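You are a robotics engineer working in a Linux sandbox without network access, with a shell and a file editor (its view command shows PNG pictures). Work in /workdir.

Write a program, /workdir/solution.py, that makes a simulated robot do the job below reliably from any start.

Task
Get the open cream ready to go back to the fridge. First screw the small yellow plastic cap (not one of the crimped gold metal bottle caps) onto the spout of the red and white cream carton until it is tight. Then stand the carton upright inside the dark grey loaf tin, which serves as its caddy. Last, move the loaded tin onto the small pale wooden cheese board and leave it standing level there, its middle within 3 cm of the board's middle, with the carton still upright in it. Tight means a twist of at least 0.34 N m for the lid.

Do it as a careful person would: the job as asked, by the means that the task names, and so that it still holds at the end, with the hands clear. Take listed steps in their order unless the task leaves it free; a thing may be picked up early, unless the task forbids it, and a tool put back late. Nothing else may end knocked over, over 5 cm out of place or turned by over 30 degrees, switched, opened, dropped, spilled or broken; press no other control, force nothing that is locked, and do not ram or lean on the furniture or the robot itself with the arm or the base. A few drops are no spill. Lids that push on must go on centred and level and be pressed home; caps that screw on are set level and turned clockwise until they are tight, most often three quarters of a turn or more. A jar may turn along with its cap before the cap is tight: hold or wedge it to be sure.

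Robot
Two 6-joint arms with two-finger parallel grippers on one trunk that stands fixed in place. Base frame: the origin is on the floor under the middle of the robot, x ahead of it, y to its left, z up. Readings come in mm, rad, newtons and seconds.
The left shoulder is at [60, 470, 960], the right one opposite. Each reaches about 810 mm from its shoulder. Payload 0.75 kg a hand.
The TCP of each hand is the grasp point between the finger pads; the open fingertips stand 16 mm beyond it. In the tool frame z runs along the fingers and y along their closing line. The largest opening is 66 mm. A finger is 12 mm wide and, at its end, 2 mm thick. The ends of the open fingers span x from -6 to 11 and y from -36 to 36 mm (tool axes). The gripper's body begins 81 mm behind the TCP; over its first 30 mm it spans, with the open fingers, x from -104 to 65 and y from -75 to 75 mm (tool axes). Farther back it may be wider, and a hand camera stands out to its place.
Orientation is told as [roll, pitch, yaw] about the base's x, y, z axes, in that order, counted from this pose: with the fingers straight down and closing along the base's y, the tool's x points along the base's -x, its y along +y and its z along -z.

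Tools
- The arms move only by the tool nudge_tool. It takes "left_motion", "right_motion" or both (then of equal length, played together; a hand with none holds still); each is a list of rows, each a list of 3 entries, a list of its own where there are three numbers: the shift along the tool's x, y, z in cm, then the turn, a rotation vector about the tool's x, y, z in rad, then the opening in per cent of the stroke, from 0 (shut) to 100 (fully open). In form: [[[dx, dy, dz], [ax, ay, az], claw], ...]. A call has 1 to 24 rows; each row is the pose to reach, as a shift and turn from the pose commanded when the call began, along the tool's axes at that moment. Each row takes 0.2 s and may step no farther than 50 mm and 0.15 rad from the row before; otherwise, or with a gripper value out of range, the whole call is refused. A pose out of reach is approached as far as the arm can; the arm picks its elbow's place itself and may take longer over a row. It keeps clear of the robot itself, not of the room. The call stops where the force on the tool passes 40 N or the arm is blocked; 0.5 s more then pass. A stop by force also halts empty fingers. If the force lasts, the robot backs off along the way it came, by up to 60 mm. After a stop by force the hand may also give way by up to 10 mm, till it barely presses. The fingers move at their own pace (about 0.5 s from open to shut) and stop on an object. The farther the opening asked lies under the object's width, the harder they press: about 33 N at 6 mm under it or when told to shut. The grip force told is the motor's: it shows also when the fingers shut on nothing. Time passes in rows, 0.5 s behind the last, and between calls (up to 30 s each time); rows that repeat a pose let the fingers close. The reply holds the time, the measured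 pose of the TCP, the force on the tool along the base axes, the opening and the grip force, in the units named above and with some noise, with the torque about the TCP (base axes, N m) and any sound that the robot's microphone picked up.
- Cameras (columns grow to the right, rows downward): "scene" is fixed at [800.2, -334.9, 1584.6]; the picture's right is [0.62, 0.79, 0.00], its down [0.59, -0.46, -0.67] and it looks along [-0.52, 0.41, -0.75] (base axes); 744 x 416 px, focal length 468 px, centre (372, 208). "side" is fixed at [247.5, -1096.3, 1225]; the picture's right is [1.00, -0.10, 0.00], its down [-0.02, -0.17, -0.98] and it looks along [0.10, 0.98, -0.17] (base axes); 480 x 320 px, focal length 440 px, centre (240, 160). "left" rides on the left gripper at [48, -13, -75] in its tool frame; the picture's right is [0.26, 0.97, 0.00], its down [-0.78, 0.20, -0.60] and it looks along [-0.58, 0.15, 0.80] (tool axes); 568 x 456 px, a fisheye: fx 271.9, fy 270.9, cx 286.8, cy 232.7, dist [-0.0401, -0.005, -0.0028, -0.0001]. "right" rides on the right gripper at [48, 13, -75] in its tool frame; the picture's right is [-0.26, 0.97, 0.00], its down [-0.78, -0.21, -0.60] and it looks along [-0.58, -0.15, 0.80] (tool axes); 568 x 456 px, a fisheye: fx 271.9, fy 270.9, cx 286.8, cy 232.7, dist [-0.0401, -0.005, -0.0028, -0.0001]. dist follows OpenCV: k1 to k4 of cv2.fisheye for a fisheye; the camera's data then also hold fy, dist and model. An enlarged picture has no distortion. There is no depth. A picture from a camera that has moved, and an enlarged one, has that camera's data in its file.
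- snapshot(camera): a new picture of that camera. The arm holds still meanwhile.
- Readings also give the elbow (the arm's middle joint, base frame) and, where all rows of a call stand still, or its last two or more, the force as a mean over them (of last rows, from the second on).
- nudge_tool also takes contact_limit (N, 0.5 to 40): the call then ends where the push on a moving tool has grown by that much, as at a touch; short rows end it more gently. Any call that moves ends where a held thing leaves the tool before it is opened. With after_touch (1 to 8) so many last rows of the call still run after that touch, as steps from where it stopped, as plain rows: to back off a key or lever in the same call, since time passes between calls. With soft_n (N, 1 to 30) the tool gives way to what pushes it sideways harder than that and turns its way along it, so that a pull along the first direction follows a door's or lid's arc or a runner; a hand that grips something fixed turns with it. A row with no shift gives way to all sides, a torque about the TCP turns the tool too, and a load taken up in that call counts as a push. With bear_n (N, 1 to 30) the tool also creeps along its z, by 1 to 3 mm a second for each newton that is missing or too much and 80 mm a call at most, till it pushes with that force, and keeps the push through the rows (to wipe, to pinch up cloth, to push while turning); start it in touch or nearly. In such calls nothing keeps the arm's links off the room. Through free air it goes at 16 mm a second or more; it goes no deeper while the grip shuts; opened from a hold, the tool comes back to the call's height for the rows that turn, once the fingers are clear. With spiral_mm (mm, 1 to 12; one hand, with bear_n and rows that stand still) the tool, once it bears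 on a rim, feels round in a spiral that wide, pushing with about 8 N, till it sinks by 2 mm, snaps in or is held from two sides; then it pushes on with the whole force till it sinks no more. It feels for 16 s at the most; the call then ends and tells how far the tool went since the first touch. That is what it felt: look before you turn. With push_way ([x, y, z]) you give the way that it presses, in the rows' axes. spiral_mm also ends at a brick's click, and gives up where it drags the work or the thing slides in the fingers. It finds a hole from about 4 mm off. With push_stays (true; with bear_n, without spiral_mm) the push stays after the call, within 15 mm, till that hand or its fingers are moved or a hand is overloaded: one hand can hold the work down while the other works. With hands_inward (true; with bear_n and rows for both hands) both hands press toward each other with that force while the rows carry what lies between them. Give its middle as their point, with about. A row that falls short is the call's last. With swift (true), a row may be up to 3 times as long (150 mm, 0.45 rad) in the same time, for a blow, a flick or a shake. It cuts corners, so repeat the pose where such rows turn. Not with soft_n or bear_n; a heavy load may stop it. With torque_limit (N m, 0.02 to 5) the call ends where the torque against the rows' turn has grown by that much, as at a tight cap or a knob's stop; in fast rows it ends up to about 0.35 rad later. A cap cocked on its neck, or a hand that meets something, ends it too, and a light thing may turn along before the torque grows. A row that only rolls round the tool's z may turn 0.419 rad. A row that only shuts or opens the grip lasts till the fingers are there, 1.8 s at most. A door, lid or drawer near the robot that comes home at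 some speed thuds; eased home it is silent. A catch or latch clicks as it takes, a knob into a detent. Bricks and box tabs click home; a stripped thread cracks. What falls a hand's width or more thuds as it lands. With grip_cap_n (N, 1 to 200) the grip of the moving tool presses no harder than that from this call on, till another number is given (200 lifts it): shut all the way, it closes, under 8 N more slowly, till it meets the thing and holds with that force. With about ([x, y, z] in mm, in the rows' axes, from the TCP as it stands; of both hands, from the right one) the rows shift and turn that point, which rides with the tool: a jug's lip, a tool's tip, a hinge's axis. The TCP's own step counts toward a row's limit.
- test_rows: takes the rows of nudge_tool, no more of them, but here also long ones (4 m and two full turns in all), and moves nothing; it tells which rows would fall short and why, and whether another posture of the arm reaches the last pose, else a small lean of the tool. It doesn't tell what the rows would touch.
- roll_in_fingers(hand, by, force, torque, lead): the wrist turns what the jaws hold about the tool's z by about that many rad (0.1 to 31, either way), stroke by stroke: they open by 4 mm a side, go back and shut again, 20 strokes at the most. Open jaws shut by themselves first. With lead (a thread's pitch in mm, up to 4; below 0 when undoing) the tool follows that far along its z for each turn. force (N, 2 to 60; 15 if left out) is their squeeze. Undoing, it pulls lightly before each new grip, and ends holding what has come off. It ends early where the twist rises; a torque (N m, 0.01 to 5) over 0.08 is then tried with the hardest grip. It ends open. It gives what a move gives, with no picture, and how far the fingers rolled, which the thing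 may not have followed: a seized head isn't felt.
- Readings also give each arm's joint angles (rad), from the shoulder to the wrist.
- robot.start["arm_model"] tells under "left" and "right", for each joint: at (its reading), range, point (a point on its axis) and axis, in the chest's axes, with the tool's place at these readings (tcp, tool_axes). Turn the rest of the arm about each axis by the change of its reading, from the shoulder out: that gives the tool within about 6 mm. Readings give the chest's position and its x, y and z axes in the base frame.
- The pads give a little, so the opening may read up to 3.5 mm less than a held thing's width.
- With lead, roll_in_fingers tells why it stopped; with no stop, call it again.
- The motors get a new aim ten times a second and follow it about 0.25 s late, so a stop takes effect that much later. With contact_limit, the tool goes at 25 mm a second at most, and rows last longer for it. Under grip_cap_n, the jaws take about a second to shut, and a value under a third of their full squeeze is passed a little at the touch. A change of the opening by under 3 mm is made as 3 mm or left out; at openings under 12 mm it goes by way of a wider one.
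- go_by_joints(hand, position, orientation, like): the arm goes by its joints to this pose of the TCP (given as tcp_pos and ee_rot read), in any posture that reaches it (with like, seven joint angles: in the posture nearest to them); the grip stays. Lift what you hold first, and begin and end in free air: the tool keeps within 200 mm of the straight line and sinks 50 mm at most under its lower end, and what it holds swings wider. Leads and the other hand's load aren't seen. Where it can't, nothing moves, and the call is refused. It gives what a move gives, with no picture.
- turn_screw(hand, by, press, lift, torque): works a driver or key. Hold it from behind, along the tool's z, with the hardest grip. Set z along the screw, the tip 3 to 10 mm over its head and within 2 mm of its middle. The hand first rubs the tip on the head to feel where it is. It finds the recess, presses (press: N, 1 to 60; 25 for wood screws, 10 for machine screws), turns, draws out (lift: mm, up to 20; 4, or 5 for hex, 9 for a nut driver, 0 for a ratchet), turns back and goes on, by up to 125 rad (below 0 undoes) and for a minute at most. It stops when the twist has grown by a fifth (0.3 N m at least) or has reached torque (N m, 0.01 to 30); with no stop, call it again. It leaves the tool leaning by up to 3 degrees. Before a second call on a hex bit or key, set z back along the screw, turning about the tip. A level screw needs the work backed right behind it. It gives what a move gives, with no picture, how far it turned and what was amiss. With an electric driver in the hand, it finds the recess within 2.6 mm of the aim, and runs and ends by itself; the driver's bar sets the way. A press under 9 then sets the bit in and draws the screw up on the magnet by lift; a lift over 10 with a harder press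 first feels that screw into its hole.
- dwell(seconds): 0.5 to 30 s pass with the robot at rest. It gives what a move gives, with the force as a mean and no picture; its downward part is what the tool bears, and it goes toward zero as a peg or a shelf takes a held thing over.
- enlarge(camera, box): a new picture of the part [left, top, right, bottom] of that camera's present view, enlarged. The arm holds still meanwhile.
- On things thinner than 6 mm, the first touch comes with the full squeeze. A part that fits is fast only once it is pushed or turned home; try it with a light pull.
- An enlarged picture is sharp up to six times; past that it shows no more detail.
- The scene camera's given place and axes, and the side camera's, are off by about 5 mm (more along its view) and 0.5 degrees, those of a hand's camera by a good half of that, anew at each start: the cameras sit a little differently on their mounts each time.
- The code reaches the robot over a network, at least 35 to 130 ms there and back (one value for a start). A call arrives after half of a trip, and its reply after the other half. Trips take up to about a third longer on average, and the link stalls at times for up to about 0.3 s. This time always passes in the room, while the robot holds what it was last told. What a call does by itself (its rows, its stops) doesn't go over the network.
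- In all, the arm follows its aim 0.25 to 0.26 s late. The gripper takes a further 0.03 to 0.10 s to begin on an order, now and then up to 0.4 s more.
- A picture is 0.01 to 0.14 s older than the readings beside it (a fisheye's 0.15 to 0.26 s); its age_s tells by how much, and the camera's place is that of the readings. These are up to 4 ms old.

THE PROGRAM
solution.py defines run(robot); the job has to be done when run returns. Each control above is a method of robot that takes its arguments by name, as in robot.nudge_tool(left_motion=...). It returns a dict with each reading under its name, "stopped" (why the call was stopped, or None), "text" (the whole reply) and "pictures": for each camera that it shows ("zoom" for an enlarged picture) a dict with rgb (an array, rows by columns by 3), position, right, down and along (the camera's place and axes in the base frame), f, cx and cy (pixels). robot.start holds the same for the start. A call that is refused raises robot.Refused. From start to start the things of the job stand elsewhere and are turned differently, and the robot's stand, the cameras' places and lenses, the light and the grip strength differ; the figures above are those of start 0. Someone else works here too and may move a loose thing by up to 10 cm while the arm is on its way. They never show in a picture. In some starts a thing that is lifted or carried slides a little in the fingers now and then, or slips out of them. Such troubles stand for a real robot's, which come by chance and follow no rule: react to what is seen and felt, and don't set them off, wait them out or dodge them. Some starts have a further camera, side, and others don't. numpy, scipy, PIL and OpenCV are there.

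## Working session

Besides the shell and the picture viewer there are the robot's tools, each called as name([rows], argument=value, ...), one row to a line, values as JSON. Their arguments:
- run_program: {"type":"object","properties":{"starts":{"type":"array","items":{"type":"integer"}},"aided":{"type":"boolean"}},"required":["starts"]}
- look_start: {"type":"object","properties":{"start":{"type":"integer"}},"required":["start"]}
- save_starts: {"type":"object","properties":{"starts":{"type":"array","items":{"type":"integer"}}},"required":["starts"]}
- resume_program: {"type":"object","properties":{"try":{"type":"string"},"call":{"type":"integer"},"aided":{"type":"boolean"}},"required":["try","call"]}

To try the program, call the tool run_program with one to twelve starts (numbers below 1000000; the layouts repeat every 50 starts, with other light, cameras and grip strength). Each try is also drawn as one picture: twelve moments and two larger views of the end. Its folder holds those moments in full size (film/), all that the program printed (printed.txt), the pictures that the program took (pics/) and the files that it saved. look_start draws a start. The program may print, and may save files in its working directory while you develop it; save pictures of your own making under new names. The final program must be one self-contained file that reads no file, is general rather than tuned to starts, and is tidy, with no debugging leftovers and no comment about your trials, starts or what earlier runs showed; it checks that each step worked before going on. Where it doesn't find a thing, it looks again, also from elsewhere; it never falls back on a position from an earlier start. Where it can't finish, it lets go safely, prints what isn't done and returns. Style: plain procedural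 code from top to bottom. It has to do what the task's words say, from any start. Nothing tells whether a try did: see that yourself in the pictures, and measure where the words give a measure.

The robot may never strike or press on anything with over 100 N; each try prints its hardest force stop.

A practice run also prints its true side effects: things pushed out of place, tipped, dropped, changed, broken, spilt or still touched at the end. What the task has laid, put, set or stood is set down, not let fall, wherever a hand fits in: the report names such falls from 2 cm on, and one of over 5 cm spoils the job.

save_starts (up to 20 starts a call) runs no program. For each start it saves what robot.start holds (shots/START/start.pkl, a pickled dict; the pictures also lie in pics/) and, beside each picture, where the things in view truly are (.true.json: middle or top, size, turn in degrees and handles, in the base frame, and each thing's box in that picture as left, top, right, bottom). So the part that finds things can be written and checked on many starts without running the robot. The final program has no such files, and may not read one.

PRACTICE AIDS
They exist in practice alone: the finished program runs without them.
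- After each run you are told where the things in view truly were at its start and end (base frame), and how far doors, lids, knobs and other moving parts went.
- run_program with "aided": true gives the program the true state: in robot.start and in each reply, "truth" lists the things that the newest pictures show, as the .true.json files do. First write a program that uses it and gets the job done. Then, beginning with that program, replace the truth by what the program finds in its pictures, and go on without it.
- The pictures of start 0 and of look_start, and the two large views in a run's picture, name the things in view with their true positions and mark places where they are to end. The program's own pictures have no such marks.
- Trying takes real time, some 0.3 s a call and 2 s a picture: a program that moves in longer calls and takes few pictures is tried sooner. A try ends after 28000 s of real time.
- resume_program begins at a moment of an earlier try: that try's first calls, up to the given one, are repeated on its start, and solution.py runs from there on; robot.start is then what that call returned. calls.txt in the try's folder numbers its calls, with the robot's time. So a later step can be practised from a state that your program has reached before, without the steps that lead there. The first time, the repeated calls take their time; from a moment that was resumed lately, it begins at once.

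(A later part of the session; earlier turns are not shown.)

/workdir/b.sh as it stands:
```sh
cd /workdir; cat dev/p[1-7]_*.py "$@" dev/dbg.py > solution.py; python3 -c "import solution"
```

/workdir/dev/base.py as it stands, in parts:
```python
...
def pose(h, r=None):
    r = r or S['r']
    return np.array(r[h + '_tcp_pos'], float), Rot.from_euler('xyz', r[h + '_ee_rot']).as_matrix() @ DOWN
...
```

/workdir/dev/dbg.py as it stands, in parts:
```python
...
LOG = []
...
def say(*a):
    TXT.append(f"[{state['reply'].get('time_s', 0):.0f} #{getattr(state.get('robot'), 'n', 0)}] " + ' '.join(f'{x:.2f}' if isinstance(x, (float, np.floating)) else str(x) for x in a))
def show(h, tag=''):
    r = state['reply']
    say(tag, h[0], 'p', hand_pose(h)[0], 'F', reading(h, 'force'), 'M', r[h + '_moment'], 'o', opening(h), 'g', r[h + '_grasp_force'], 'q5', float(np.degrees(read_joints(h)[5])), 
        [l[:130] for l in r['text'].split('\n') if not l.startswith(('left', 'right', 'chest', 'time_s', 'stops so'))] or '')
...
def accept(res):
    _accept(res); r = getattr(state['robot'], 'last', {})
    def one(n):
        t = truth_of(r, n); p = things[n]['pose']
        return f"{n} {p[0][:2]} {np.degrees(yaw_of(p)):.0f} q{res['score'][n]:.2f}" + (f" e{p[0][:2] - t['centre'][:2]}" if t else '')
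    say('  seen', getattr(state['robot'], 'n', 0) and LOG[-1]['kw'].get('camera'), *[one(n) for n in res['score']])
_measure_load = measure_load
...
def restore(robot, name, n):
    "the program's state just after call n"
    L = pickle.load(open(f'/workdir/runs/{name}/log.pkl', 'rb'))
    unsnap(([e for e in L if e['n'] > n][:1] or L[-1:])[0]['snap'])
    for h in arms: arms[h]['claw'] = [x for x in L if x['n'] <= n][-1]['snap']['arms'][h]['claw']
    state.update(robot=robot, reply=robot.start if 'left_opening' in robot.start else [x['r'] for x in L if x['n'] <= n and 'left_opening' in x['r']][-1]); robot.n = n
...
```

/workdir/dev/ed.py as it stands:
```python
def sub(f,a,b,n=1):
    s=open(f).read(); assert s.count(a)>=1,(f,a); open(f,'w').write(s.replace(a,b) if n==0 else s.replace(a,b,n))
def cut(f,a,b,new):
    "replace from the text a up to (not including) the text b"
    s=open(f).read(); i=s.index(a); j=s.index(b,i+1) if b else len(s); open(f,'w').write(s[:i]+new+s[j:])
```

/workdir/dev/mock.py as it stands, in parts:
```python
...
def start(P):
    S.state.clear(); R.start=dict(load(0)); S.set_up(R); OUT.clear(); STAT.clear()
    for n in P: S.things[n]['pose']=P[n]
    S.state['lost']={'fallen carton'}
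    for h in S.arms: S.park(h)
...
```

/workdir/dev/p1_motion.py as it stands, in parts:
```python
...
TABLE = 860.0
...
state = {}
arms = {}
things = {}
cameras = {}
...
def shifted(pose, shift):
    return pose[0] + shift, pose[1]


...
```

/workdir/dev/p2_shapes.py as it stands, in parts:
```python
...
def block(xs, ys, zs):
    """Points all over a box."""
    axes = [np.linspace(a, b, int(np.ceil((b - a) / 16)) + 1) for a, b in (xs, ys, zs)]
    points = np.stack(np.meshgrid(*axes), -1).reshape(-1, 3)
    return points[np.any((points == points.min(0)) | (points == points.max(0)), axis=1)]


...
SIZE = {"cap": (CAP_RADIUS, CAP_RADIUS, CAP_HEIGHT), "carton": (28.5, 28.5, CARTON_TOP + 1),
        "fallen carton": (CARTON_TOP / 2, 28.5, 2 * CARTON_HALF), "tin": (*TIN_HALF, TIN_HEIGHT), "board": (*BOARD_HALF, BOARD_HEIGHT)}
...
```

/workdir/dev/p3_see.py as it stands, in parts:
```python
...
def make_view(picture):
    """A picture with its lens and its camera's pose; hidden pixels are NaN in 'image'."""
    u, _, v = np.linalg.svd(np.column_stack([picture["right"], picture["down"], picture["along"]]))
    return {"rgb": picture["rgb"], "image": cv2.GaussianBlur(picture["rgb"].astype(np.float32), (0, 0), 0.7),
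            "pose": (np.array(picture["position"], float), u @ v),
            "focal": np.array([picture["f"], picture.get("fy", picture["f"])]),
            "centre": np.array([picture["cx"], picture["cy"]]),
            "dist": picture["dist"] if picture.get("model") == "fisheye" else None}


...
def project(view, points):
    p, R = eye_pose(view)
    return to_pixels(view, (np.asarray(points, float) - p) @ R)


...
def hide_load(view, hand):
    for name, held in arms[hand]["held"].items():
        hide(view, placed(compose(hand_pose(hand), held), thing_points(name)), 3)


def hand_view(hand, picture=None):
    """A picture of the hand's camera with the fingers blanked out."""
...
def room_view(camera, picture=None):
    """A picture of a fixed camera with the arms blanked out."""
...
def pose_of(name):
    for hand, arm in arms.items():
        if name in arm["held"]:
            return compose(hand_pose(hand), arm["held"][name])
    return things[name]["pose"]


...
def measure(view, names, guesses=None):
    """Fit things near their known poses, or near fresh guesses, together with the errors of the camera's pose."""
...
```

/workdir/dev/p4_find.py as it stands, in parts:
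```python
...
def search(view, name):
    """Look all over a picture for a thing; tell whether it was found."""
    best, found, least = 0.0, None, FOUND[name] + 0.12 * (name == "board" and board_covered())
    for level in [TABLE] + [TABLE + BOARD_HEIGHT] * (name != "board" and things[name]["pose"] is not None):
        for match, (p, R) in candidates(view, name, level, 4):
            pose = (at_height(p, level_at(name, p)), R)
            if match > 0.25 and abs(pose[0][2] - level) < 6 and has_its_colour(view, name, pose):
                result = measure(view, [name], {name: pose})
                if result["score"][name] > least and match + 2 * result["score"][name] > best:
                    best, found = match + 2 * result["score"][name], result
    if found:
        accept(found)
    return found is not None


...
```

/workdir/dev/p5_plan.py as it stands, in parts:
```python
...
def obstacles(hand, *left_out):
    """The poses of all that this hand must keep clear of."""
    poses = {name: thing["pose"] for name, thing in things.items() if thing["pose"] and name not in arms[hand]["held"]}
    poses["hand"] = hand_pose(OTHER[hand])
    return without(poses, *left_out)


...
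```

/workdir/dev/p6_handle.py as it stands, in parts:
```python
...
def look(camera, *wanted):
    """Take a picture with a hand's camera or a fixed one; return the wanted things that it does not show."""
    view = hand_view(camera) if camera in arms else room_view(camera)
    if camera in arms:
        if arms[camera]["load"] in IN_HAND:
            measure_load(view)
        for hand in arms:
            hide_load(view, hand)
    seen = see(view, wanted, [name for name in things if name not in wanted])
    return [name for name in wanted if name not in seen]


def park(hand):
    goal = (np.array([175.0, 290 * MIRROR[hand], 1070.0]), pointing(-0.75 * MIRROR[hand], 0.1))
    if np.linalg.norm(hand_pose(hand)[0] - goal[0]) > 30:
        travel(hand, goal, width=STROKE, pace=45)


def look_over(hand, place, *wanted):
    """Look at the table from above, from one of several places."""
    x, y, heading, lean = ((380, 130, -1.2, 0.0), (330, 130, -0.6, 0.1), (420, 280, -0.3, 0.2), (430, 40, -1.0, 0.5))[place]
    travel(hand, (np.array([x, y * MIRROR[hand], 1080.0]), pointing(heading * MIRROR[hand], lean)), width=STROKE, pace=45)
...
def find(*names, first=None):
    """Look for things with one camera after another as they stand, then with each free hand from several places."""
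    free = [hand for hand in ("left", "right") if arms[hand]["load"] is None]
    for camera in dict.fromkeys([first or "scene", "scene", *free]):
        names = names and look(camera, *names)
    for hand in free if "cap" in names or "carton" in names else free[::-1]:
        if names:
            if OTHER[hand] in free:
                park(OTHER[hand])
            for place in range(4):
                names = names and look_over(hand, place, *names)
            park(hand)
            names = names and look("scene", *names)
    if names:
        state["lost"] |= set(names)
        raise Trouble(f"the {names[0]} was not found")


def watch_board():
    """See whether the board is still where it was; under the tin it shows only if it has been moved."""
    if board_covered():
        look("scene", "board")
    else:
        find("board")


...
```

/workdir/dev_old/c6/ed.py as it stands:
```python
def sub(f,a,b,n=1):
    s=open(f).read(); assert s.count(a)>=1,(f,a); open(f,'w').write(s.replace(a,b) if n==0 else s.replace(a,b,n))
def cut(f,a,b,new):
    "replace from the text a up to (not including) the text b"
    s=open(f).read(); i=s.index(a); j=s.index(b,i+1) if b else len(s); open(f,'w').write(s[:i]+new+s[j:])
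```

run_program(starts=[100,103,105,106,108,110,116,117,118,119,109,104], aided=true)

```text
start 100: the program ran to its end; ended at 191 s after 113 calls; force stops 0; side effects: none; picture: runs/034_start100/film.png
truly, at the start (base frame, mm): light cream carton middle [491.0, 131.0, 926.0], turned 67.0 degrees; loaf tin top [359.0, -64.0, 864.0], turned 90.0 degrees; loaf tin middle [359.0, -64.0, 895.0], turned 90.0 degrees; cheese board middle [525.0, -41.0, 872.0], turned 90.0 degrees; lid middle [420.0, 219.0, 865.0], turned 90.0 degrees; butter dish middle [650.0, 79.0, 872.0], turned 90.0 degrees
truly, at the end (base frame, mm): light cream carton middle [518.0, 14.0, 955.0], turned 0.0 degrees; loaf tin top [526.0, -41.0, 889.0], turned 90.0 degrees; loaf tin middle [526.0, -41.0, 920.0], turned 90.0 degrees; cheese board middle [525.0, -41.0, 872.0], turned 90.0 degrees; lid middle [518.0, 14.0, 1020.0], turned -162.0 degrees
done

start 103: the program ran to its end; ended at 197 s after 117 calls; force stops 0; side effects: none; picture: runs/034_start103/film.png
truly, at the start (base frame, mm): light cream carton middle [502.0, 252.0, 926.0], turned 45.0 degrees; loaf tin top [374.0, -36.0, 864.0], turned 90.0 degrees; loaf tin middle [374.0, -36.0, 895.0], turned 90.0 degrees; cheese board middle [525.0, 7.0, 872.0], turned 90.0 degrees; lid middle [420.0, 267.0, 865.0], turned 90.0 degrees; butter dish middle [650.0, 127.0, 872.0], turned 90.0 degrees
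truly, at the end (base frame, mm): light cream carton middle [551.0, -39.0, 955.0], turned -1.0 degrees; loaf tin top [534.0, 13.0, 889.0], turned 89.0 degrees; loaf tin middle [534.0, 13.0, 920.0], turned 89.0 degrees; cheese board middle [527.0, 7.0, 872.0], turned 90.0 degrees
done

start 105: the program ran to its end; ended at 203 s after 121 calls; force stops 0; side effects: none; picture: runs/034_start105/film.png
truly, at the start (base frame, mm): light cream carton middle [354.0, 127.0, 926.0], turned 84.0 degrees; loaf tin top [403.0, -257.0, 864.0], turned 90.0 degrees; loaf tin middle [403.0, -257.0, 895.0], turned 90.0 degrees; cheese board middle [554.0, -90.0, 872.0], turned 90.0 degrees; lid middle [449.0, 170.0, 865.0], turned 90.0 degrees
truly, at the end (base frame, mm): light cream carton middle [550.0, -37.0, 955.0], turned 90.0 degrees; loaf tin top [558.0, -91.0, 889.0], turned 90.0 degrees; loaf tin middle [558.0, -91.0, 920.0], turned 90.0 degrees; cheese board middle [554.0, -90.0, 872.0], turned 90.0 degrees
done

start 106: the program ran to its end; ended at 223 s after 131 calls; force stops 0; side effects: none; picture: runs/034_start106/film.png
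truly, at the start (base frame, mm): light cream carton middle [421.0, 172.0, 926.0], turned 167.0 degrees; loaf tin top [432.0, -30.0, 864.0], turned 90.0 degrees; loaf tin middle [432.0, -30.0, 895.0], turned 90.0 degrees; cheese board middle [575.0, -26.0, 872.0], turned 90.0 degrees; lid middle [470.0, 234.0, 865.0], turned 90.0 degrees
truly, at the end (base frame, mm): light cream carton middle [568.0, 33.0, 955.0], turned 68.0 degrees; loaf tin top [577.0, -24.0, 889.0], turned 91.0 degrees; loaf tin middle [577.0, -24.0, 920.0], turned 91.0 degrees; cheese board middle [575.0, -26.0, 872.0], turned 90.0 degrees
done

start 108: the program ran to its end; ended at 231 s after 134 calls; force stops 0; side effects: none; picture: runs/034_start108/film.png
truly, at the start (base frame, mm): light cream carton middle [520.0, 33.0, 926.0], turned 177.0 degrees; loaf tin top [398.0, -92.0, 864.0], turned 90.0 degrees; loaf tin middle [398.0, -92.0, 895.0], turned 90.0 degrees; cheese board middle [552.0, -140.0, 872.0], turned 90.0 degrees; lid middle [447.0, 120.0, 865.0], turned 90.0 degrees
truly, at the end (base frame, mm): light cream carton middle [546.0, -88.0, 955.0], turned -179.0 degrees; loaf tin top [552.0, -142.0, 889.0], turned 91.0 degrees; loaf tin middle [552.0, -142.0, 920.0], turned 91.0 degrees; cheese board middle [552.0, -140.0, 872.0], turned 90.0 degrees; lid middle [546.0, -88.0, 1020.0], turned -53.0 degrees
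done

start 110: the program ran to its end; ended at 221 s after 136 calls; force stops 0; side effects: none; picture: runs/034_start110/film.png
truly, at the start (base frame, mm): light cream carton middle [362.0, 175.0, 926.0], turned -85.0 degrees; loaf tin top [369.0, 3.0, 864.0], turned 90.0 degrees; loaf tin middle [369.0, 3.0, 895.0], turned 90.0 degrees; cheese board middle [525.0, -70.0, 872.0], turned 90.0 degrees; lid middle [420.0, 190.0, 865.0], turned 90.0 degrees; butter dish middle [650.0, 50.0, 872.0], turned 90.0 degrees
truly, at the end (base frame, mm): light cream carton middle [519.0, -14.0, 955.0], turned -90.0 degrees; loaf tin top [528.0, -69.0, 889.0], turned 91.0 degrees; loaf tin middle [528.0, -69.0, 920.0], turned 91.0 degrees; cheese board middle [525.0, -70.0, 872.0], turned 90.0 degrees; lid middle [519.0, -14.0, 1020.0], turned -75.0 degrees
done

start 116: the program ran to its end; ended at 277 s after 164 calls; force stops 0; side effects: none; picture: runs/034_start116/film.png
truly, at the start (base frame, mm): light cream carton middle [517.0, 284.0, 926.0], turned -4.0 degrees; loaf tin top [377.0, -51.0, 864.0], turned 90.0 degrees; loaf tin middle [377.0, -51.0, 895.0], turned 90.0 degrees; cheese board middle [525.0, 33.0, 872.0], turned 90.0 degrees; kitchen scale tare button middle [615.0, 806.0, 879.0], slid to -0.0 (shut 0.0, open 2.0); crown cap middle [615.0, -564.0, 863.0], turned 90.0 degrees; walnut middle [635.0, -395.0, 875.0], turned 90.0 degrees
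truly, at the end (base frame, mm): light cream carton middle [520.0, -24.0, 955.0], turned -89.0 degrees; loaf tin top [531.0, 31.0, 889.0], turned 90.0 degrees; loaf tin middle [531.0, 31.0, 920.0], turned 90.0 degrees; cheese board middle [525.0, 33.0, 872.0], turned 90.0 degrees; lid middle [520.0, -24.0, 1020.0], turned -59.0 degrees
truly, parts that move: kitchen scale tare button slides from 0 (shut) to 2 (open) mm: -0 at the start, -0 to -0 on the way, -0 at the end
trouble: the board was not found
done

start 117: the program ran to its end; ended at 193 s after 118 calls; force stops 0; side effects: none; picture: runs/034_start117/film.png
truly, at the start (base frame, mm): light cream carton middle [496.0, 109.0, 926.0], turned 137.0 degrees; loaf tin top [354.0, -233.0, 864.0], turned 90.0 degrees; loaf tin middle [354.0, -233.0, 895.0], turned 90.0 degrees; cheese board middle [525.0, -62.0, 872.0], turned 90.0 degrees; kitchen scale tare button middle [615.0, 756.0, 879.0], slid to -0.0 (shut 0.0, open 2.0); kitchen scale middle [670.0, 670.0, 869.0], turned 180.0 degrees; endive leaf middle [665.0, -202.0, 865.0], turned -166.0 degrees; endive leaf middle [670.0, -80.0, 865.0], turned 148.0 degrees
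truly, at the end (base frame, mm): light cream carton middle [509.0, -4.0, 955.0], turned 94.0 degrees; loaf tin top [528.0, -60.0, 889.0], turned 92.0 degrees; loaf tin middle [528.0, -60.0, 920.0], turned 92.0 degrees; cheese board middle [525.0, -62.0, 872.0], turned 90.0 degrees; lid middle [509.0, -4.0, 1020.0], turned -168.0 degrees
truly, parts that move: kitchen scale tare button slides from 0 (shut) to 2 (open) mm: -0 at the start, -0 to -0 on the way, -0 at the end
done

start 118: the program ran to its end; ended at 197 s after 114 calls; force stops 0; side effects: none; picture: runs/034_start118/film.png
truly, at the start (base frame, mm): light cream carton middle [503.0, 216.0, 926.0], turned -124.0 degrees; loaf tin top [359.0, -208.0, 864.0], turned 90.0 degrees; loaf tin middle [359.0, -208.0, 895.0], turned 90.0 degrees; cheese board middle [525.0, -91.0, 872.0], turned 90.0 degrees; kitchen scale tare button middle [615.0, 706.0, 879.0], slid to -0.0 (shut 0.0, open 2.0); lid middle [420.0, 169.0, 865.0], turned 90.0 degrees; kitchen scale middle [670.0, 620.0, 869.0], turned -180.0 degrees
truly, at the end (base frame, mm): light cream carton middle [519.0, -31.0, 955.0], turned -180.0 degrees; loaf tin top [526.0, -88.0, 889.0], turned 91.0 degrees; loaf tin middle [526.0, -88.0, 920.0], turned 91.0 degrees; cheese board middle [525.0, -91.0, 872.0], turned 90.0 degrees; lid middle [519.0, -31.0, 1020.0], turned -167.0 degrees
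truly, parts that move: kitchen scale tare button slides from 0 (shut) to 2 (open) mm: -0 at the start, -0 to -0 on the way, -0 at the end
done

start 119: the program ran to its end; ended at 230 s after 134 calls; force stops 0; side effects: none; picture: runs/034_start119/film.png
truly, at the start (base frame, mm): light cream carton middle [544.0, 23.0, 926.0], turned -161.0 degrees; loaf tin top [396.0, -180.0, 864.0], turned 90.0 degrees; loaf tin middle [396.0, -180.0, 895.0], turned 90.0 degrees; cheese board middle [541.0, -140.0, 872.0], turned 90.0 degrees; kitchen scale tare button middle [665.0, 706.0, 879.0], slid to -0.0 (shut 0.0, open 2.0); lid middle [436.0, 120.0, 865.0], turned 90.0 degrees; kitchen scale middle [720.0, 620.0, 869.0], turned 180.0 degrees; endive leaf middle [686.0, -158.0, 865.0], turned 148.0 degrees; butter dish middle [666.0, -20.0, 872.0], turned 90.0 degrees; endive leaf middle [681.0, -280.0, 865.0], turned -166.0 degrees
truly, at the end (base frame, mm): light cream carton middle [542.0, -86.0, 955.0], turned 89.0 degrees; loaf tin top [543.0, -140.0, 889.0], turned 89.0 degrees; loaf tin middle [543.0, -140.0, 920.0], turned 89.0 degrees; cheese board middle [541.0, -140.0, 872.0], turned 90.0 degrees; lid middle [542.0, -86.0, 1020.0], turned -18.0 degrees
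truly, parts that move: kitchen scale tare button slides from 0 (shut) to 2 (open) mm: -0 at the start, -0 to -0 on the way, -0 at the end
done

start 109: the program ran to its end; ended at 240 s after 141 calls; force stops 0; side effects: none; picture: runs/034_start109/film.png
truly, at the start (base frame, mm): light cream carton middle [532.0, 307.0, 926.0], turned 124.0 degrees; loaf tin top [376.0, 116.0, 864.0], turned 90.0 degrees; loaf tin middle [376.0, 116.0, 895.0], turned 90.0 degrees; cheese board middle [525.0, 38.0, 872.0], turned 90.0 degrees; crown cap middle [615.0, -564.0, 863.0], turned 90.0 degrees; walnut middle [635.0, -395.0, 875.0], turned 90.0 degrees
truly, at the end (base frame, mm): light cream carton middle [516.0, 97.0, 955.0], turned 70.0 degrees; loaf tin top [526.0, 40.0, 889.0], turned 93.0 degrees; loaf tin middle [526.0, 40.0, 920.0], turned 93.0 degrees; cheese board middle [525.0, 38.0, 872.0], turned 90.0 degrees; lid middle [516.0, 97.0, 1020.0], turned -84.0 degrees
done

start 104: the program ran to its end; ended at 241 s after 144 calls; force stops 0; side effects: none; picture: runs/034_start104/film.png
truly, at the start (base frame, mm): light cream carton middle [538.0, 126.0, 926.0], turned 1.0 degrees; loaf tin top [355.0, -58.0, 864.0], turned 90.0 degrees; loaf tin middle [355.0, -58.0, 895.0], turned 90.0 degrees; cheese board middle [525.0, -114.0, 872.0], turned 90.0 degrees; lid middle [420.0, 146.0, 865.0], turned 90.0 degrees; butter dish middle [650.0, 6.0, 872.0], turned 90.0 degrees
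truly, at the end (base frame, mm): light cream carton middle [520.0, -57.0, 955.0], turned 1.0 degrees; loaf tin top [526.0, -113.0, 889.0], turned 91.0 degrees; loaf tin middle [526.0, -113.0, 920.0], turned 91.0 degrees; cheese board middle [525.0, -114.0, 872.0], turned 90.0 degrees; lid middle [520.0, -57.0, 1020.0], turned -49.0 degrees
trouble: the carton is not in the right hand
done
```

```bash
cd /workdir; python3 dev/sum.py 034 | cut -c1-700; grep "#9[0-9]\]\|#1[0-9][0-9]\]" runs/034_start103/trace.txt | grep -v "seen" | cut -c1-190 | tail -32; grep -n -B12 -A8 "TROUBLE" runs/034_start116/trace.txt | cut -c1-200
```

```text
034_start100 Fmax 27: #13 take carton; #28 take carton; #36 take cap; (2.8,3.0 q0.47); (0.6,-3.1 q0.54); (-0.9,-4.2 q0.45); (0.3,-6.5 q0.62); #89 take tin
034_start103 Fmax 23: #13 take carton; #28 take carton; #36 take cap; (1.8,3.4 q0.56); (-0.5,-4.1 q0.62); (-0.3,-2.5 q0.53); (1.3,-5.6 q0.5); #91 take tin; #97 hangs from rim [412.  -28.5 900. ]
034_start104 Fmax 21: #14 take cap; #27 take carton; #42 take carton; #50 take cap; (1.3,3.4 q0.54); (-0.1,-4.0 q0.51); (-1.0,-4.2 q0.52); (0.2,-6.6 q0.61); #84 STOPPED stopped in row 10 (right hand): the held thing left the tool; ; #84 TROUBLE the carton is not in the right hand; #89 carton err [-9.   6.4]; #90 carton err [-8.8  6.3]; #98 take carton; #106 carton q0.59 d[-5,-1,2] r[0,0,0]; #120 take tin
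034_start105 Fmax 19: #13 take carton; #16 carton q0.63 d[-1,0,14] r[0,0,0]; #28 take carton; #36 take cap; (0.3,1.8 q0.44); (1.4,0.6 q0.6); (-0.3,-3.3 q0.51); (-0.7,-4.4 q0.51); (0.5,-7.2 q0.61); #93 take tin
034_start106 Fmax 18: #16 take tin; #30 take carton; #45 take carton; #53 take cap; (1.4,4.2 q0.61); (0.3,-4.3 q0.48); (-0.2,-4.8 q0.5); (0.4,-7.5 q0.76); #91 carton q0.5 d[-8,1,-6] r[0,-5,-1]; #105 take tin
034_start108 Fmax 23: #14 take cap; #30 take carton; #33 carton q0.34 d[-5,0,1] r[0,-1,1]; #46 take carton; #54 take cap; (1.7,3.8 q0.53); (0.1,0.7 q0.57); (-1.0,-4.3 q0.53); (-0.8,-4.5 q0.61); (-0.1,-6.7 q0.54); #110 take tin
034_start109 Fmax 22: #16 take tin; #30 take carton; #45 take carton; #53 take cap; (1.2,6.4 q0.5); (-0.1,0.9 q0.49); (-0.6,0.2 q0.52); (-0.1,-4.1 q0.52); (-0.1,-4.5 q0.54); (0.7,-7.2 q0.69); #113 take tin
034_start110 Fmax 18: #18 take carton; #33 take carton; #41 take cap; (2.2,0.5 q0.49); (0.6,-2.6 q0.47); (-0.1,-4.8 q0.49); (0.5,-7.4 q0.63); #95 take tin; #97 hangs from rim [372.1 -67.2 865.4]; #110 take tin
034_start116 Fmax 20: #13 take carton; #29 take carton; #37 take cap; (1.5,1.4 q0.67); (-0.2,-3.1 q0.61); (0.1,-4.5 q0.6); (0.4,-7.1 q0.61); #90 take tin; #116 TROUBLE the board was not found; #132 take tin
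034_start117 Fmax 16: #13 take carton; #28 take carton; #36 take cap; (3.5,4.1 q0.49); (0.0,-3.9 q0.4); (-0.5,-5.1 q0.54); (0.8,-7.6 q0.68); #72 carton q0.21 d[0,0,0] r[0,0,0]; #75 carton q0.26 d[0,0,0] r[0,0,0]; #90 take tin
034_start118 Fmax 21: #13 take carton; #25 carton err [ 9.8 -6.4]; #28 take carton; #36 take cap; (2.3,2.4 q0.39); (-1.0,-4.0 q0.39); (-1.2,-3.9 q0.41); (0.1,-6.3 q0.56); #88 take tin
034_start119 Fmax 20: #14 take cap; #30 take carton; #33 carton q0.24 d[0,0,0] r[0,0,0]; #45 take carton; #53 take cap; (1.7,1.4 q0.46); (-0.0,0.8 q0.54); (0.4,-4.5 q0.45); (-0.5,-4.8 q0.69); (0.9,-7.1 q0.8); #110 take tin
[156 #91] close on tin miss [ 0.7 -1.  -2. ]
[157 #92] gripped l p [322.6 -34.8 905.7] F [ 2.2 -6.7  1. ] M [0.56, 0.4, 0.02] o 4.00 g 33.40 q5 -141.84 
[157 #92]    TRUE tin [375, -37, 896] y89 t1
[159 #93] lifted l p [323.7 -35.7 912.2] F [  2.3  -5.2 -10.5] M [0.33, 0.31, -0.06] o 4.00 g 32.80 q5 -142.89 
[159 #93]    TRUE tin [376, -38, 902] y89 t1 carton [369, -94, 937] y-2 t1
[161 #95] over [322.8 -35.8 953. ] l p [324.  -37.1 946.9] F [ 4.  -5.9 -8.3] M [0.25, 0.47, 0.01] o 4.00 g 32.60 q5 -145.78 
[161 #95]    TRUE cap [367, -96, 1037] y81 t2 carton [369, -95, 972] y-2 t2 tin [376, -39, 938] y89 t2 board [525, 7, 872] y90 t0
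[163 #97] over [357.2 -26.7 953. ] l p [357.9 -28.  961.3] F [-0.1 -1.4 -4.4] M [0.28, 0.14, 0.0] o 9.20 g 32.90 q5 -138.38 
[163 #97]    TRUE cap [472, -72, 993] y85 t28 carton [441, -73, 936] y2 t28 tin [401, -22, 909] y92 t19 board [525, 7, 872] y90 t0
[163 #97] hangs from rim [412.  -28.5 900. ]
[163 #97]    TRUE tin [401, -22, 909] y92 t19
[165 #99] over [358.9 -28.7 989. ] l p [359.1 -27.9 981.8] F [ 3.3 -3.4 -8.5] M [0.33, 0.59, -0.09] o 9.60 g 32.90 q5 -140.21 
[165 #99]    TRUE cap [474, -73, 1008] y85 t30 carton [441, -73, 952] y2 t30 tin [401, -21, 928] y92 t22 board [525, 7, 872] y90 t0
[167 #101] over [391.9 -17.1 989. ] l p [390.6 -17.7 992.5] F [-4.6  5.7 -9.3] M [-0.15, 0.33, 0.01] o 9.60 g 33.00 q5 -133.83 
[167 #101]    TRUE cap [507, -64, 1009] y84 t35 carton [471, -64, 956] y0 t35 tin [429, -13, 934] y90 t26 board [525, 7, 872] y90 t0
[170 #103] over [423.8  -7.4 989. ] l p [423.9  -9.  995.7] F [ -7.7  10.2 -10.9] M [-0.16, 0.27, -0.04] o 9.60 g 33.10 q5 -128.43 
[170 #103]    TRUE cap [540, -56, 1013] y84 t34 carton [504, -56, 960] y0 t34 tin [463, -4, 937] y90 t25 board [527, 7, 872] y90 t0
[174 #105] over [457.2   2.5 989. ] l p [456.7   1.  996.2] F [-14.   15.4 -10.4] M [-0.31, 0.08, 0.08] o 9.60 g 32.90 q5 -123.31 
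[174 #105]    TRUE cap [572, -47, 1013] y83 t34 carton [536, -47, 960] y0 t34 tin [496, 5, 937] y90 t25 board [527, 7, 872] y90 t0
[177 #107] over [473.6   8.4 989. ] l p [473.1   5.3 995.5] F [-2.2  0.3 -2.1] M [0.14, 0.29, -0.03] o 9.60 g 32.80 q5 -121.19 
[177 #107]    TRUE cap [588, -43, 1014] y83 t33 carton [553, -43, 960] y0 t33 tin [512, 9, 937] y90 t25 board [527, 7, 872] y90 t0
[180 #109] low l p [475.5   7.3 965.7] F [ 0.3 -2.9  6.5] M [0.38, 0.12, -0.19] o 10.20 g 32.70 q5 -118.69 
[180 #109]    TRUE tin [532, 11, 924] y89 t4 carton [551, -41, 958] y-1 t4
[183 #110] down [473.6   8.4 947. ] goal [526.8   7.7 885. ] l p [475.7   9.5 957.9] F [ 11.8 -14.   14.1] M [0.03, 0.21, -0.16] o 10.20 g 33.00 q5 -118.01 
[183 #110]    TRUE tin [534, 13, 920] y89 t0 carton [551, -39, 955] y-1 t0
[185 #111] let go l p [475.5   9.4 958.1] F [-5.2  5.5 -2. ] M [-0.15, -0.16, 0.08] o 34.00 g 0.00 q5 -118.06 
[185 #111]    TRUE tin [534, 13, 920] y89 t0 carton [551, -39, 955] y-1 t0
[195 #117] REAL {'snapshot': 78, 'nudge_tool': 693} cpu 19.10
97-[150 #89]   seen left tin [376.1 -48.1] 90 q0.71 e[-0.9  2.9] carton [ 365.3 -104. ] 0 q0.44 e[-0.7  2. ]
98-[153 #90] close on tin miss [ 2.3 -1.7 -2.1]
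99-[154 #91] gripped l p [322.8 -35.8 905.1] F [-1.4  1.5  0. ] M [0.08, 0.26, -0.09] o 3.80 g 31.80 q5 -139.69 
100-[154 #91]    TRUE tin [377, -53, 897] y88 t2
101-[156 #92] lifted l p [324.2 -38.6 912.1] F [  2.4  -6.  -10.2] M [0.21, 0.2, 0.0] o 3.50 g 31.80 q5 -141.21 
102-[156 #92]    TRUE tin [379, -55, 903] y88 t1 carton [365, -109, 938] y-91 t1
103-[161 #96]   seen right board [524.9  32.3] 90 q0.52 e[-0.1 -0.7]
104-[165 #98] over [323.5 -38.9 952.1] l p [323.6 -39.6 944.4] F [ 0.  -1.8 -9.6] M [0.55, 0.34, -0.03] o 3.80 g 32.20 q5 -144.08 
105-[165 #98]    TRUE cap [361, -112, 1035] y-61 t2 carton [363, -111, 970] y-91 t2 tin [378, -57, 936] y88 t2 board [525, 33, 872] y90 t0
106-[171 #102]   seen right board [524.8  32.2] 90 q0.43 e[-0.2 -0.8]
107-[175 #104] over [354.3 -23.  952.1] l p [355.5 -22.7 949. ] F [ 2.6 -4.5 -8.5] M [0.48, 0.57, -0.07] o 3.80 g 32.00 q5 -135.88 
108-[175 #104]    TRUE cap [393, -94, 1041] y-61 t2 carton [395, -94, 976] y-91 t2 tin [410, -40, 941] y88 t2 board [525, 33, 872] y90 t0
109:[196 #116] TROUBLE the board was not found
110-[196 #116]    TRUE cap [392, -94, 1045] y-61 t2 carton [395, -95, 980] y-92 t2 tin [410, -41, 945] y88 t2 board [525, 33, 872] y90 t0
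111-[199 #117] lifted l p [355.8 -24.9 963.4] F [  8.4 -15.3  -6.4] M [0.6, 0.46, -0.05] o 3.80 g 31.60 q5 -136.76 
112-[199 #117]    TRUE tin [410, -42, 955] y88 t2 carton [395, -96, 990] y-92 t2
113-[202 #118] over [323.3 -35.6 921.1] l p [323.3 -36.5 927.3] F [ 1.5 -2.8 -5. ] M [0.55, 0.43, -0.06] o 3.80 g 32.10 q5 -140.21 
114-[202 #118]    TRUE cap [358, -108, 1020] y-62 t3 carton [362, -108, 955] y-93 t3 tin [378, -55, 920] y87 t3 board [525, 33, 872] y90 t0
115-[203 #119] low l p [323.6 -34.9 919.8] F [ 0.5 -2.9  0.5] M [0.62, 0.43, -0.08] o 3.80 g 31.80 q5 -140.40 
116-[203 #119]    TRUE tin [378, -53, 912] y87 t3 carton [362, -107, 947] y-92 t3
117-[206 #120] down [323.3 -35.6 905.1] goal [376.2 -48.  860. ] l p [321.1 -32.7 905.2] F [ 1.1 -1.  -0.1] M [-0.01, 0.56, -0.03] o 3.80 g 31.70 q5 -139.85 
```

```bash
cd /workdir; cat dev/ov.py | head -60; cat dev/t36.py; sed -n 93,118p runs/034_start116/calls.txt | tr '\n' ';'; grep "seen scene" runs/034_start116/trace.txt | cut -c1-220
```

```text
import sys; sys.path.insert(0,'/workdir'); sys.path.insert(0,'/workdir/dev')
from lg import *
import solution as S
np.set_printoptions(precision=2,suppress=True,linewidth=200)
def at(L,n,after=False):
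    "restore the state before call n (or after its processing) and return its view"
    i=[k for k,e in enumerate(L) if e['n']==n][0]; e=L[i]
    S.unsnap((L[min(i+1,len(L)-1)] if after else e)['snap'])
    S.state['reply']=[x['r'] for x in L[:i+1] if 'left_opening' in x['r']][-1]
    class R: n=0; last={}
    S.state['robot']=R
    h=e['kw'].get('camera','left')
    return S.hand_view(h,e['r']['pictures'][h]) if h in S.arms else S.room_view(h,e['r']['pictures'][h])
def crop(view,c,half,z,pts=(),gain=1.0):
    M=np.array([[z,0,(half-c[0])*z],[0,z,(half-c[1])*z]],float)
    rgb=np.where(np.isnan(view['image'][...,:1]),view['rgb']*[.6,.6,1]+[0,0,50],view['rgb']*gain)
    im=cv2.warpAffine(np.clip(rgb,0,255).astype(np.uint8),M,(int(2*half*z),)*2,flags=cv2.INTER_CUBIC)
    for p in pts:
        q=M@[p[0],p[1],1]
        if np.abs(q).max()<5000: cv2.circle(im,(int(round(q[0])),int(round(q[1]))),1,(0,255,255),-1)
    return im
def outline_px(view,outline,pose):
    e=outline(pose[1].T@(S.eye_pose(view)[0]-pose[0])); return S.project(view,e[:,:3]@pose[1].T+pose[0])
def overlay(L,n,z=1.0,c=None,half=None,after=True):
    v=at(L,n,after); pts=[]
    for name,t in S.things.items():
        pose=t['pose']
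        for h,a in S.arms.items():
            if name in a['held']: pose=S.compose(S.hand_pose(h),a['held'][name])
        if pose is not None: pts+=list(outline_px(v,t['outline'],pose))
    H,W=v['rgb'].shape[:2]
    return crop(v,c or (W/2,H/2),half or max(H,W)/2,z,pts)
if __name__=='__main__':
    L=getlog(sys.argv[1]); ns=[int(a) for a in sys.argv[2].split(',')]
    cols=min(len(ns),3 if len(ns)!=4 else 2); z=min(1.3,1500/cols/568)
    ims=[cv2.resize(overlay(L,n,z),(int(568*z),)*2) for n in ns]; sheet(ims,cols,'a.jpg',ns)
import sys; sys.path.insert(0,'/workdir/dev')
from ov import *
L=getlog(sys.argv[1]); ns=[int(a) for a in sys.argv[2].split(',')]; ims=[]
for n in ns:
    v=at(L,n,True); pts=[]
    for name,t in S.things.items():
        if S.pose_of(name) is not None: pts+=list(outline_px(v,t['outline'],S.pose_of(name)))
    H,W=v['rgb'].shape[:2]; im=crop(v,(W/2,W/2),W/2,500/W,pts)[:int(500*456/568)]; ims.append(im)
sheet(ims,3,'a.jpg',ns)
93 155.6 s snapshot;94 157.2 s snapshot;95 161.0 s nudge_tool;96 161.1 s snapshot;97 163.5 s nudge_tool;98 165.3 s nudge_tool;99 165.3 s snapshot;100 167.0 s snapshot;101 170.7 s nudge_tool;102 170.8 s snapshot;103 173.2 s nudge_tool;104 175.0 s nudge_tool;105 175.0 s snapshot;106 176.7 s snapshot;107 180.6 s nudge_tool;108 180.6 s snapshot;109 184.2 s nudge_tool;110 184.3 s snapshot;111 187.7 s nudge_tool;112 187.8 s snapshot;113 191.7 s nudge_tool;114 191.7 s snapshot;115 196.1 s nudge_tool;116 196.1 s snapshot;117 199.3 s nudge_tool;118 201.5 s nudge_tool;[0 #1]   seen scene tin [373.  -39.1] 90 q0.72 e[-4.  11.9]
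[0 #1]   seen scene carton [512.5 303.7] 85 q0.56 e[-4.5 19.7]
[0 #1]   seen scene cap [415.7 311.4] -0 q0.81
[125 #76]   seen scene tin [375.5 -51.3] 90 q0.71 e[-1.5 -0.3] board [524.4  33.1] 90 q0.47 e[-0.6  0.1]
[148 #85]   seen scene tin [376.2 -51.2] 90 q0.64 e[-0.8 -0.2] carton [ 365.8 -104.3] -1 q0.61 e[-0.2  1.7] board [524.9  32.5] 90 q0.46 e[-0.1 -0.5]
[150 #88]   seen scene tin [376.  -52.6] 90 q0.70 e[-1.  -1.6] carton [ 365.4 -104. ] -0 q0.70 e[-0.6  2. ] board [524.8  31.7] 90 q0.45 e[-0.2 -1.3]
[214 #124]   seen scene board [525.   32.4] 90 q0.43 e[-0.  -0.6] carton [ 361.6 -101.8] -2 q0.66 e[-0.4  3.2] tin [375.4 -51.7] 87 q0.56 e[-0.6 -0.7]
[214 #125]   seen scene tin [375.4 -51.8] 87 q0.61 e[-0.6 -0.8] carton [ 361.6 -101.7] -2 q0.67 e[-0.4  3.3] board [525.   32.4] 90 q0.45 e[-0.  -0.6]
[220 #127]   seen scene tin [375.3 -51.9] 87 q0.62 e[-0.7 -0.9] carton [ 361.6 -101.8] -2 q0.66 e[-0.4  3.2] board [525.1  32.4] 90 q0.43 e[ 0.1 -0.6]
[222 #130]   seen scene tin [375.4 -52.6] 87 q0.60 e[-0.6 -1.6] carton [ 361.8 -102.5] -2 q0.66 e[-0.2  2.5] board [525.3  31.7] 90 q0.43 e[ 0.3 -1.3]
[248 #147]   seen scene board [525.5  31.6] 90 q0.42 e[ 0.5 -1.4]
[276 #163]   seen scene carton [521.1 -21.3] 1 q0.61 e[1.1 2.7] tin [530.   29.5] 89 q0.57 e[-1.  -1.5]
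[276 #164]   seen scene tin [530.   29.7] 89 q0.58 e[-1.  -1.3] carton [521.2 -21.2] 1 q0.57 e[1.2 2.8]
```

```bash
cd /workdir; python3 dev/t36.py 034_start116 1,85,93,105,108,110
```

```text
(no output)
```

View /workdir/v/a.jpg

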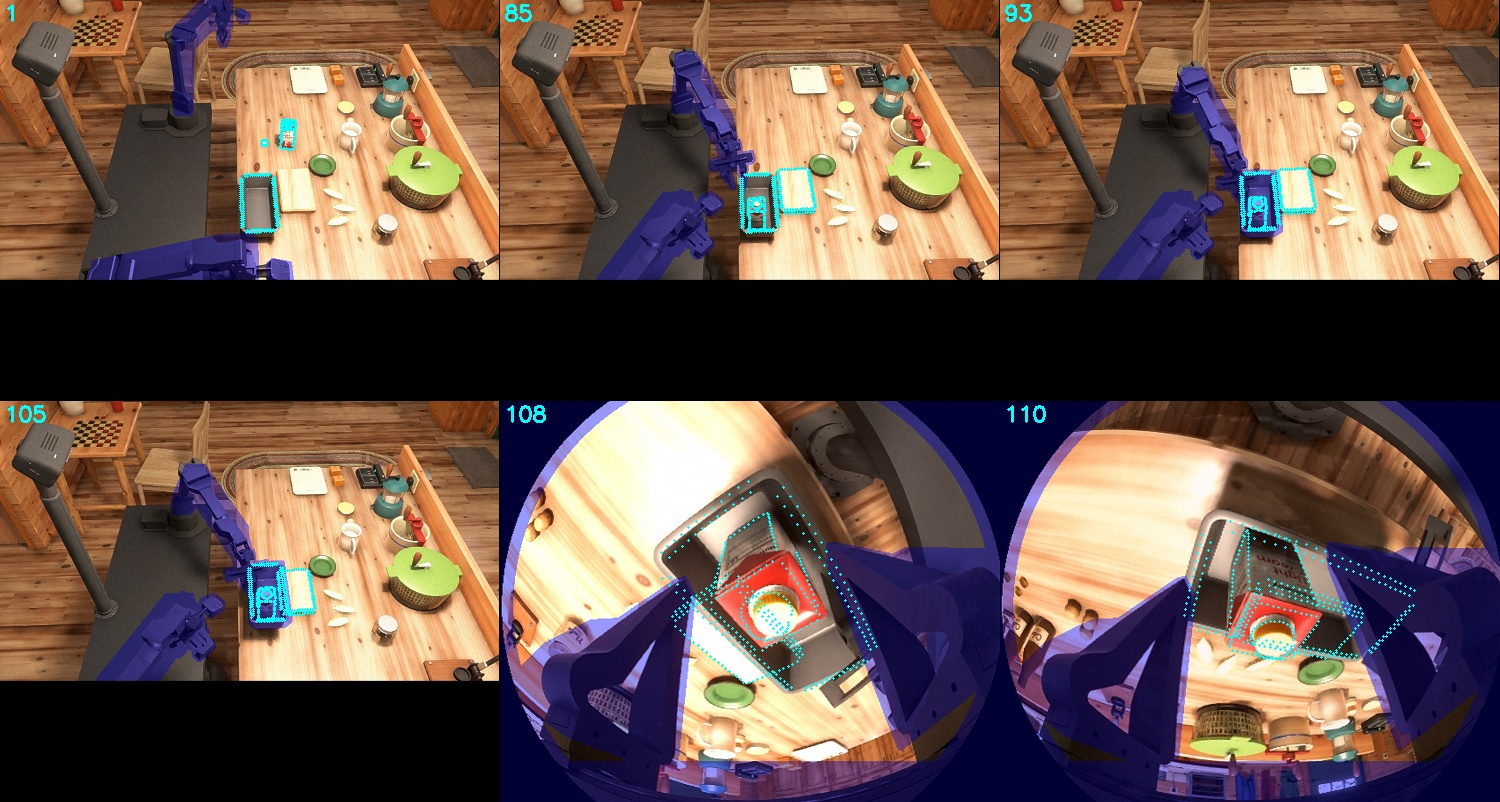

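```bash
cd /workdir/dev; python3 - <<'E'
from ed import sub, cut
sub('p5_plan.py','''poses = {name: thing["pose"] for name, thing in things.items() if thing["pose"] and name not in arms[hand]["held"]}''','''poses = {name: pose_of(name) for name in things if pose_of(name) and name not in arms[hand]["held"]}''')
E
cat > x12.py <<'E'


def zoom_view(p, radius):
    view = dict(make_view(state["robot"].start_pictures["scene"]), owner=cameras["scene"])
    pixels = project(view, p + block((-radius, radius), (-radius, radius), (0, 60)))
    height, width = view["rgb"].shape[:2]
    box = np.clip([*pixels.min(0), *pixels.max(0)], 0, [width, height] * 2).astype(int).tolist()
    picture = state["robot"].enlarge(camera="scene", box=box)["pictures"]["zoom"]
    say(box, picture["rgb"].shape, {k: v for k, v in picture.items() if k != "rgb"})
    return room_view("scene", picture)


def run(robot):
    restore(robot, '034_start116', 104)
    robot.start_pictures = robot.snapshot(camera="scene")["pictures"]
    say({k: v for k, v in robot.start_pictures["scene"].items() if k != "rgb"})
    say('plain', measure(room_view("scene"), ["board"])["score"])
    for radius in (300, 200, 150):
        view = zoom_view(things["board"]["pose"][0], radius)
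        say(radius, measure(view, ["board"])["score"])
        known = things["board"]["pose"]
        for shift in ([0, 60, 0], [40, -40, 0], [0, -90, 0]):
            things["board"]["pose"] = shifted(known, np.array(shift, float))
            say('   moved', shift, measure(view, ["board"])["score"], search(view, "board"), things["board"]["pose"][0])
        things["board"]["pose"] = known
E
cd ..; sh b.sh dev/x12.py
```

```text
(no output)
```

resume_program(try="034_start116", call=104, aided=true)

```text
start 116: the program ran to its end; ended at 184 s after 5 calls; force stops 0; side effects: loaf tin is still touched; picture: runs/035_start116/film.png
truly, at the start (base frame, mm): light cream carton middle [517.0, 284.0, 926.0], turned -4.0 degrees; loaf tin top [377.0, -51.0, 864.0], turned 90.0 degrees; loaf tin middle [377.0, -51.0, 895.0], turned 90.0 degrees; cheese board middle [525.0, 33.0, 872.0], turned 90.0 degrees; kitchen scale tare button middle [615.0, 806.0, 879.0], slid to -0.0 (shut 0.0, open 2.0); crown cap middle [615.0, -564.0, 863.0], turned 90.0 degrees; walnut middle [635.0, -395.0, 875.0], turned 90.0 degrees
truly, at the end (base frame, mm): light cream carton middle [395.0, -94.0, 978.0], turned -92.0 degrees; loaf tin top [411.0, -40.0, 912.0], turned 88.0 degrees; loaf tin middle [410.0, -40.0, 943.0], turned 88.0 degrees; cheese board middle [525.0, 33.0, 872.0], turned 90.0 degrees; lid middle [393.0, -94.0, 1043.0], turned -61.0 degrees; endive leaf middle [670.0, 15.0, 865.0], turned 148.0 degrees; endive leaf middle [665.0, -107.0, 865.0], turned -166.0 degrees; butter dish middle [650.0, 153.0, 872.0], turned 90.0 degrees; endive leaf middle [700.0, -52.0, 865.0], turned 170.0 degrees; walnut middle [650.0,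 -352.0, 875.0], turned 140.0 degrees
truly, parts that move: kitchen scale tare button slides from 0 (shut) to 2 (open) mm: -0 at the start, -0 to -0 on the way, -0 at the end
```

```bash
cd /workdir; cut -c1-400 runs/035_start116/trace.txt; ls runs/035_start116/pics | tail
```

```text
[175 #105] {'position': array([ 316. , -837.7, 2086.2]), 'right': array([ 1., -0.,  0.]), 'down': array([-0. , -0.7, -0.7]), 'along': array([ 0. ,  0.7, -0.7]), 'f': 571.5, 'cx': 372.0, 'cy': 208.0, 'age_s': 0.107}
[175 #106] plain {'board': 0.43439754582986584}
[175 #107] [319, 185, 592, 397] (416, 744, 3) {'position': array([ 316. , -837.7, 2086.2]), 'right': array([ 1., -0.,  0.]), 'down': array([-0. , -0.7, -0.7]), 'along': array([ 0. ,  0.7, -0.7]), 'f': 1121.4, 'cx': 208.2, 'cy': 45.1, 'age_s': 0.067}
[175 #107] 300 {'board': 0.6546543017815752}
[175 #107]   seen scene board [525.6  30.6] 90 q0.64 e[ 0.6 -2.4]
[175 #107]    moved [0, 60, 0] {'board': 0.2433358436586813} True [525.6  30.6 860. ]
[175 #107]   seen scene board [525.5  30.2] 90 q0.64 e[ 0.5 -2.8]
[175 #107]    moved [40, -40, 0] {'board': 0.09057745269757267} True [525.5  30.2 860. ]
[175 #107]   seen scene board [525.3  29.8] 90 q0.63 e[ 0.3 -3.2]
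[175 #107]    moved [0, -90, 0] {'board': 0.11358128812265261} True [525.3  29.8 860. ]
[175 #108] [360, 211, 536, 355] (416, 744, 3) {'position': array([ 316. , -837.7, 2086.2]), 'right': array([ 1., -0.,  0.]), 'down': array([-0. , -0.7, -0.7]), 'along': array([ 0. ,  0.7, -0.7]), 'f': 1650.9, 'cx': 152.4, 'cy': -8.7, 'age_s': 0.091}
[175 #108] 200 {'board': 0.7394785743595088}
[175 #108]   seen scene board [525.4  29.2] 90 q0.75 e[ 0.4 -3.8]
[175 #108]    moved [0, 60, 0] {'board': 0.18204354843433504} True [525.4  29.2 860. ]
[175 #108]   seen scene board [525.3  28.9] 90 q0.78 e[ 0.3 -4.1]
[175 #108]    moved [40, -40, 0] {'board': 0.050186174613449513} True [525.3  28.9 860. ]
[175 #108]   seen scene board [525.2  28.7] 90 q0.79 e[ 0.2 -4.3]
[175 #108]    moved [0, -90, 0] {'board': 0.12347168698559792} True [525.2  28.7 860. ]
[175 #109] [379, 224, 511, 336] (416, 744, 3) {'position': array([ 316. , -837.7, 2086.2]), 'right': array([ 1., -0.,  0.]), 'down': array([-0. , -0.7, -0.7]), 'along': array([ 0. ,  0.7, -0.7]), 'f': 2122.6, 'cx': 100.9, 'cy': -59.4, 'age_s': 0.067}
[175 #109] 150 {'board': 0.7976161703305017}
[175 #109]   seen scene board [525.1  28.4] 90 q0.80 e[ 0.1 -4.6]
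[175 #109]    moved [0, 60, 0] {'board': 0.168285465469276} True [525.1  28.4 860. ]
[175 #109]   seen scene board [525.   28.3] 90 q0.81 e[ 0.  -4.7]
[175 #109]    moved [40, -40, 0] {'board': 0.06709738822054385} True [525.   28.3 860. ]
[175 #109]   seen scene board [524.9  28.2] 90 q0.81 e[-0.1 -4.8]
[175 #109]    moved [0, -90, 0] {'board': 0.2814278872493971} True [524.9  28.2 860. ]
[175 #109] REAL {'snapshot': 2, 'enlarge': 24} cpu 13.61
129_scene.json
129_scene.png
130_scene.json
130_scene.png
131_zoom.json
131_zoom.png
132_zoom.json
132_zoom.png
133_zoom.json
133_zoom.png
```

```bash
cd /workdir/dev; python3 - <<'E'
from ed import sub, cut
sub('p3_see.py','''            "centre": np.array([picture["cx"], picture["cy"]]),
''','''            "centre": np.array([picture["cx"], picture["cy"]]) - 0.5 * (picture.get("model") != "fisheye"),
''')
sub('p3_see.py','''        hide_load(view, hand)
    return view

''','''        hide_load(view, hand)
    return view


def enlarged_view(names):
    """An enlarged picture of the scene camera around these things, or of all the table in reach if one is lost."""
    whole = dict(make_view(state["robot"].start["pictures"]["scene"]), owner=cameras["scene"])
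    places = [[[x, y, TABLE] for x in (270, 740) for y in (-460, 460)] if name in state["lost"] else
              things[name]["pose"][0] + (SIZE[name][0] + 110) * np.array(list(product((-1, 1), (-1, 1), (0, 0.5)))) for name in names]
    pixels, size = project(whole, np.vstack(places)), np.array(whole["rgb"].shape[1::-1])
    box = [int(value) for value in (*np.clip(pixels.min(0), 0, size - 60), *np.clip(pixels.max(0), 60, size))]
    return room_view("scene", state["robot"].enlarge(camera="scene", box=box)["pictures"]["zoom"])

''')
sub('p6_handle.py','''    """Take a picture with a hand's camera or a fixed one; return the wanted things that it does not show."""
    view = hand_view(camera) if camera in arms else room_view(camera)
''','''    """Take a picture with a hand's camera, a fixed one or the "zoom"; return the wanted things that it does not show."""
    view = hand_view(camera) if camera in arms else room_view(camera) if camera in cameras else enlarged_view(wanted)
''')
sub('p6_handle.py','''dict.fromkeys([first or "scene", "scene", *free])''','''dict.fromkeys([first or "scene", "scene", "zoom", *free])''')
sub('p6_handle.py','''            names = names and look("scene", *names)''','''            names = names and look("zoom", *names)''')
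sub('p6_handle.py','''        look("scene", "board")''','''        look("zoom", "board")''')
sub('p4_find.py','''                if result["score"][name] > least and''','''                say('    candidate', name, pose[0][:2], match, result["score"][name], 'of', least)
                if result["score"][name] > least and''')
sub('dbg.py',"""LOG[-1]['kw'].get('camera'), *[one""","""LOG[-1]['kw'].get('camera') + '+' * ('box' in LOG[-1]['kw']), *[one""")
sub('ov.py',"""S.room_view(h,e['r']['pictures'][h])""","""S.room_view(h,e['r']['pictures']['zoom' if 'box' in e['kw'] else h])""")
E
grep -n "LOG\[-1\]" dbg.py; cd ..; sh b.sh; cat dev/mkset.py dev/ds.py
```

```text
55:    say('  seen', getattr(state['robot'], 'n', 0) and LOG[-1]['kw'].get('camera') + '+' * ('box' in LOG[-1]['kw']), *[one(n) for n in res['score']])
"collect pictures with the state before them"
import sys; sys.path.insert(0,'/workdir'); sys.path.insert(0,'/workdir/dev')
import pickle,glob,os,numpy as np
out=[]
for d in sorted(sum([glob.glob(f'runs/{a}*') for a in sys.argv[1:]],[])):
    try: L=pickle.load(open(d+'/log.pkl','rb'))
    except Exception: continue
    last=None
    for e in L:
        if 'left_opening' in e['r']: last={k:v for k,v in e['r'].items() if k not in('pictures','truth','text')}
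        if e['name']=='snapshot' and e['n']<(60 if d.endswith('start19') else 230):
            out.append(dict(run=d[5:],n=e['n'],cam=e['kw']['camera'],pic=e['r']['pictures'][e['kw']['camera']],snap=e['snap'],reply=last,truth=e['r'].get('truth',[])))
pickle.dump(out,open('/tmp/set.pkl','wb')); print(len(out))
import sys; sys.path.insert(0,'/workdir'); sys.path.insert(0,'/workdir/dev')
from ov import *
SET=pickle.load(open('/tmp/set.pkl','rb'))
class RB: n=0; last={}
S.say=lambda *a:None; S.accept=S._accept
def view_of(e):
    S.unsnap(e['snap']); S.state['reply']=e['reply']; S.state['robot']=RB
    pic=dict(e['pic'],rgb=cv2.imdecode(e['pic']['rgb'],1)); c=e['cam']
    return S.hand_view(c,pic) if c in S.arms else S.room_view(c,pic)
def true_of(e,name): return S.truth_of(e,name)
def pmap(f,items):
    import multiprocessing as mp
    cv2.setNumThreads(1)
    with mp.Pool(2) as p: return p.map(f,items,4)
```

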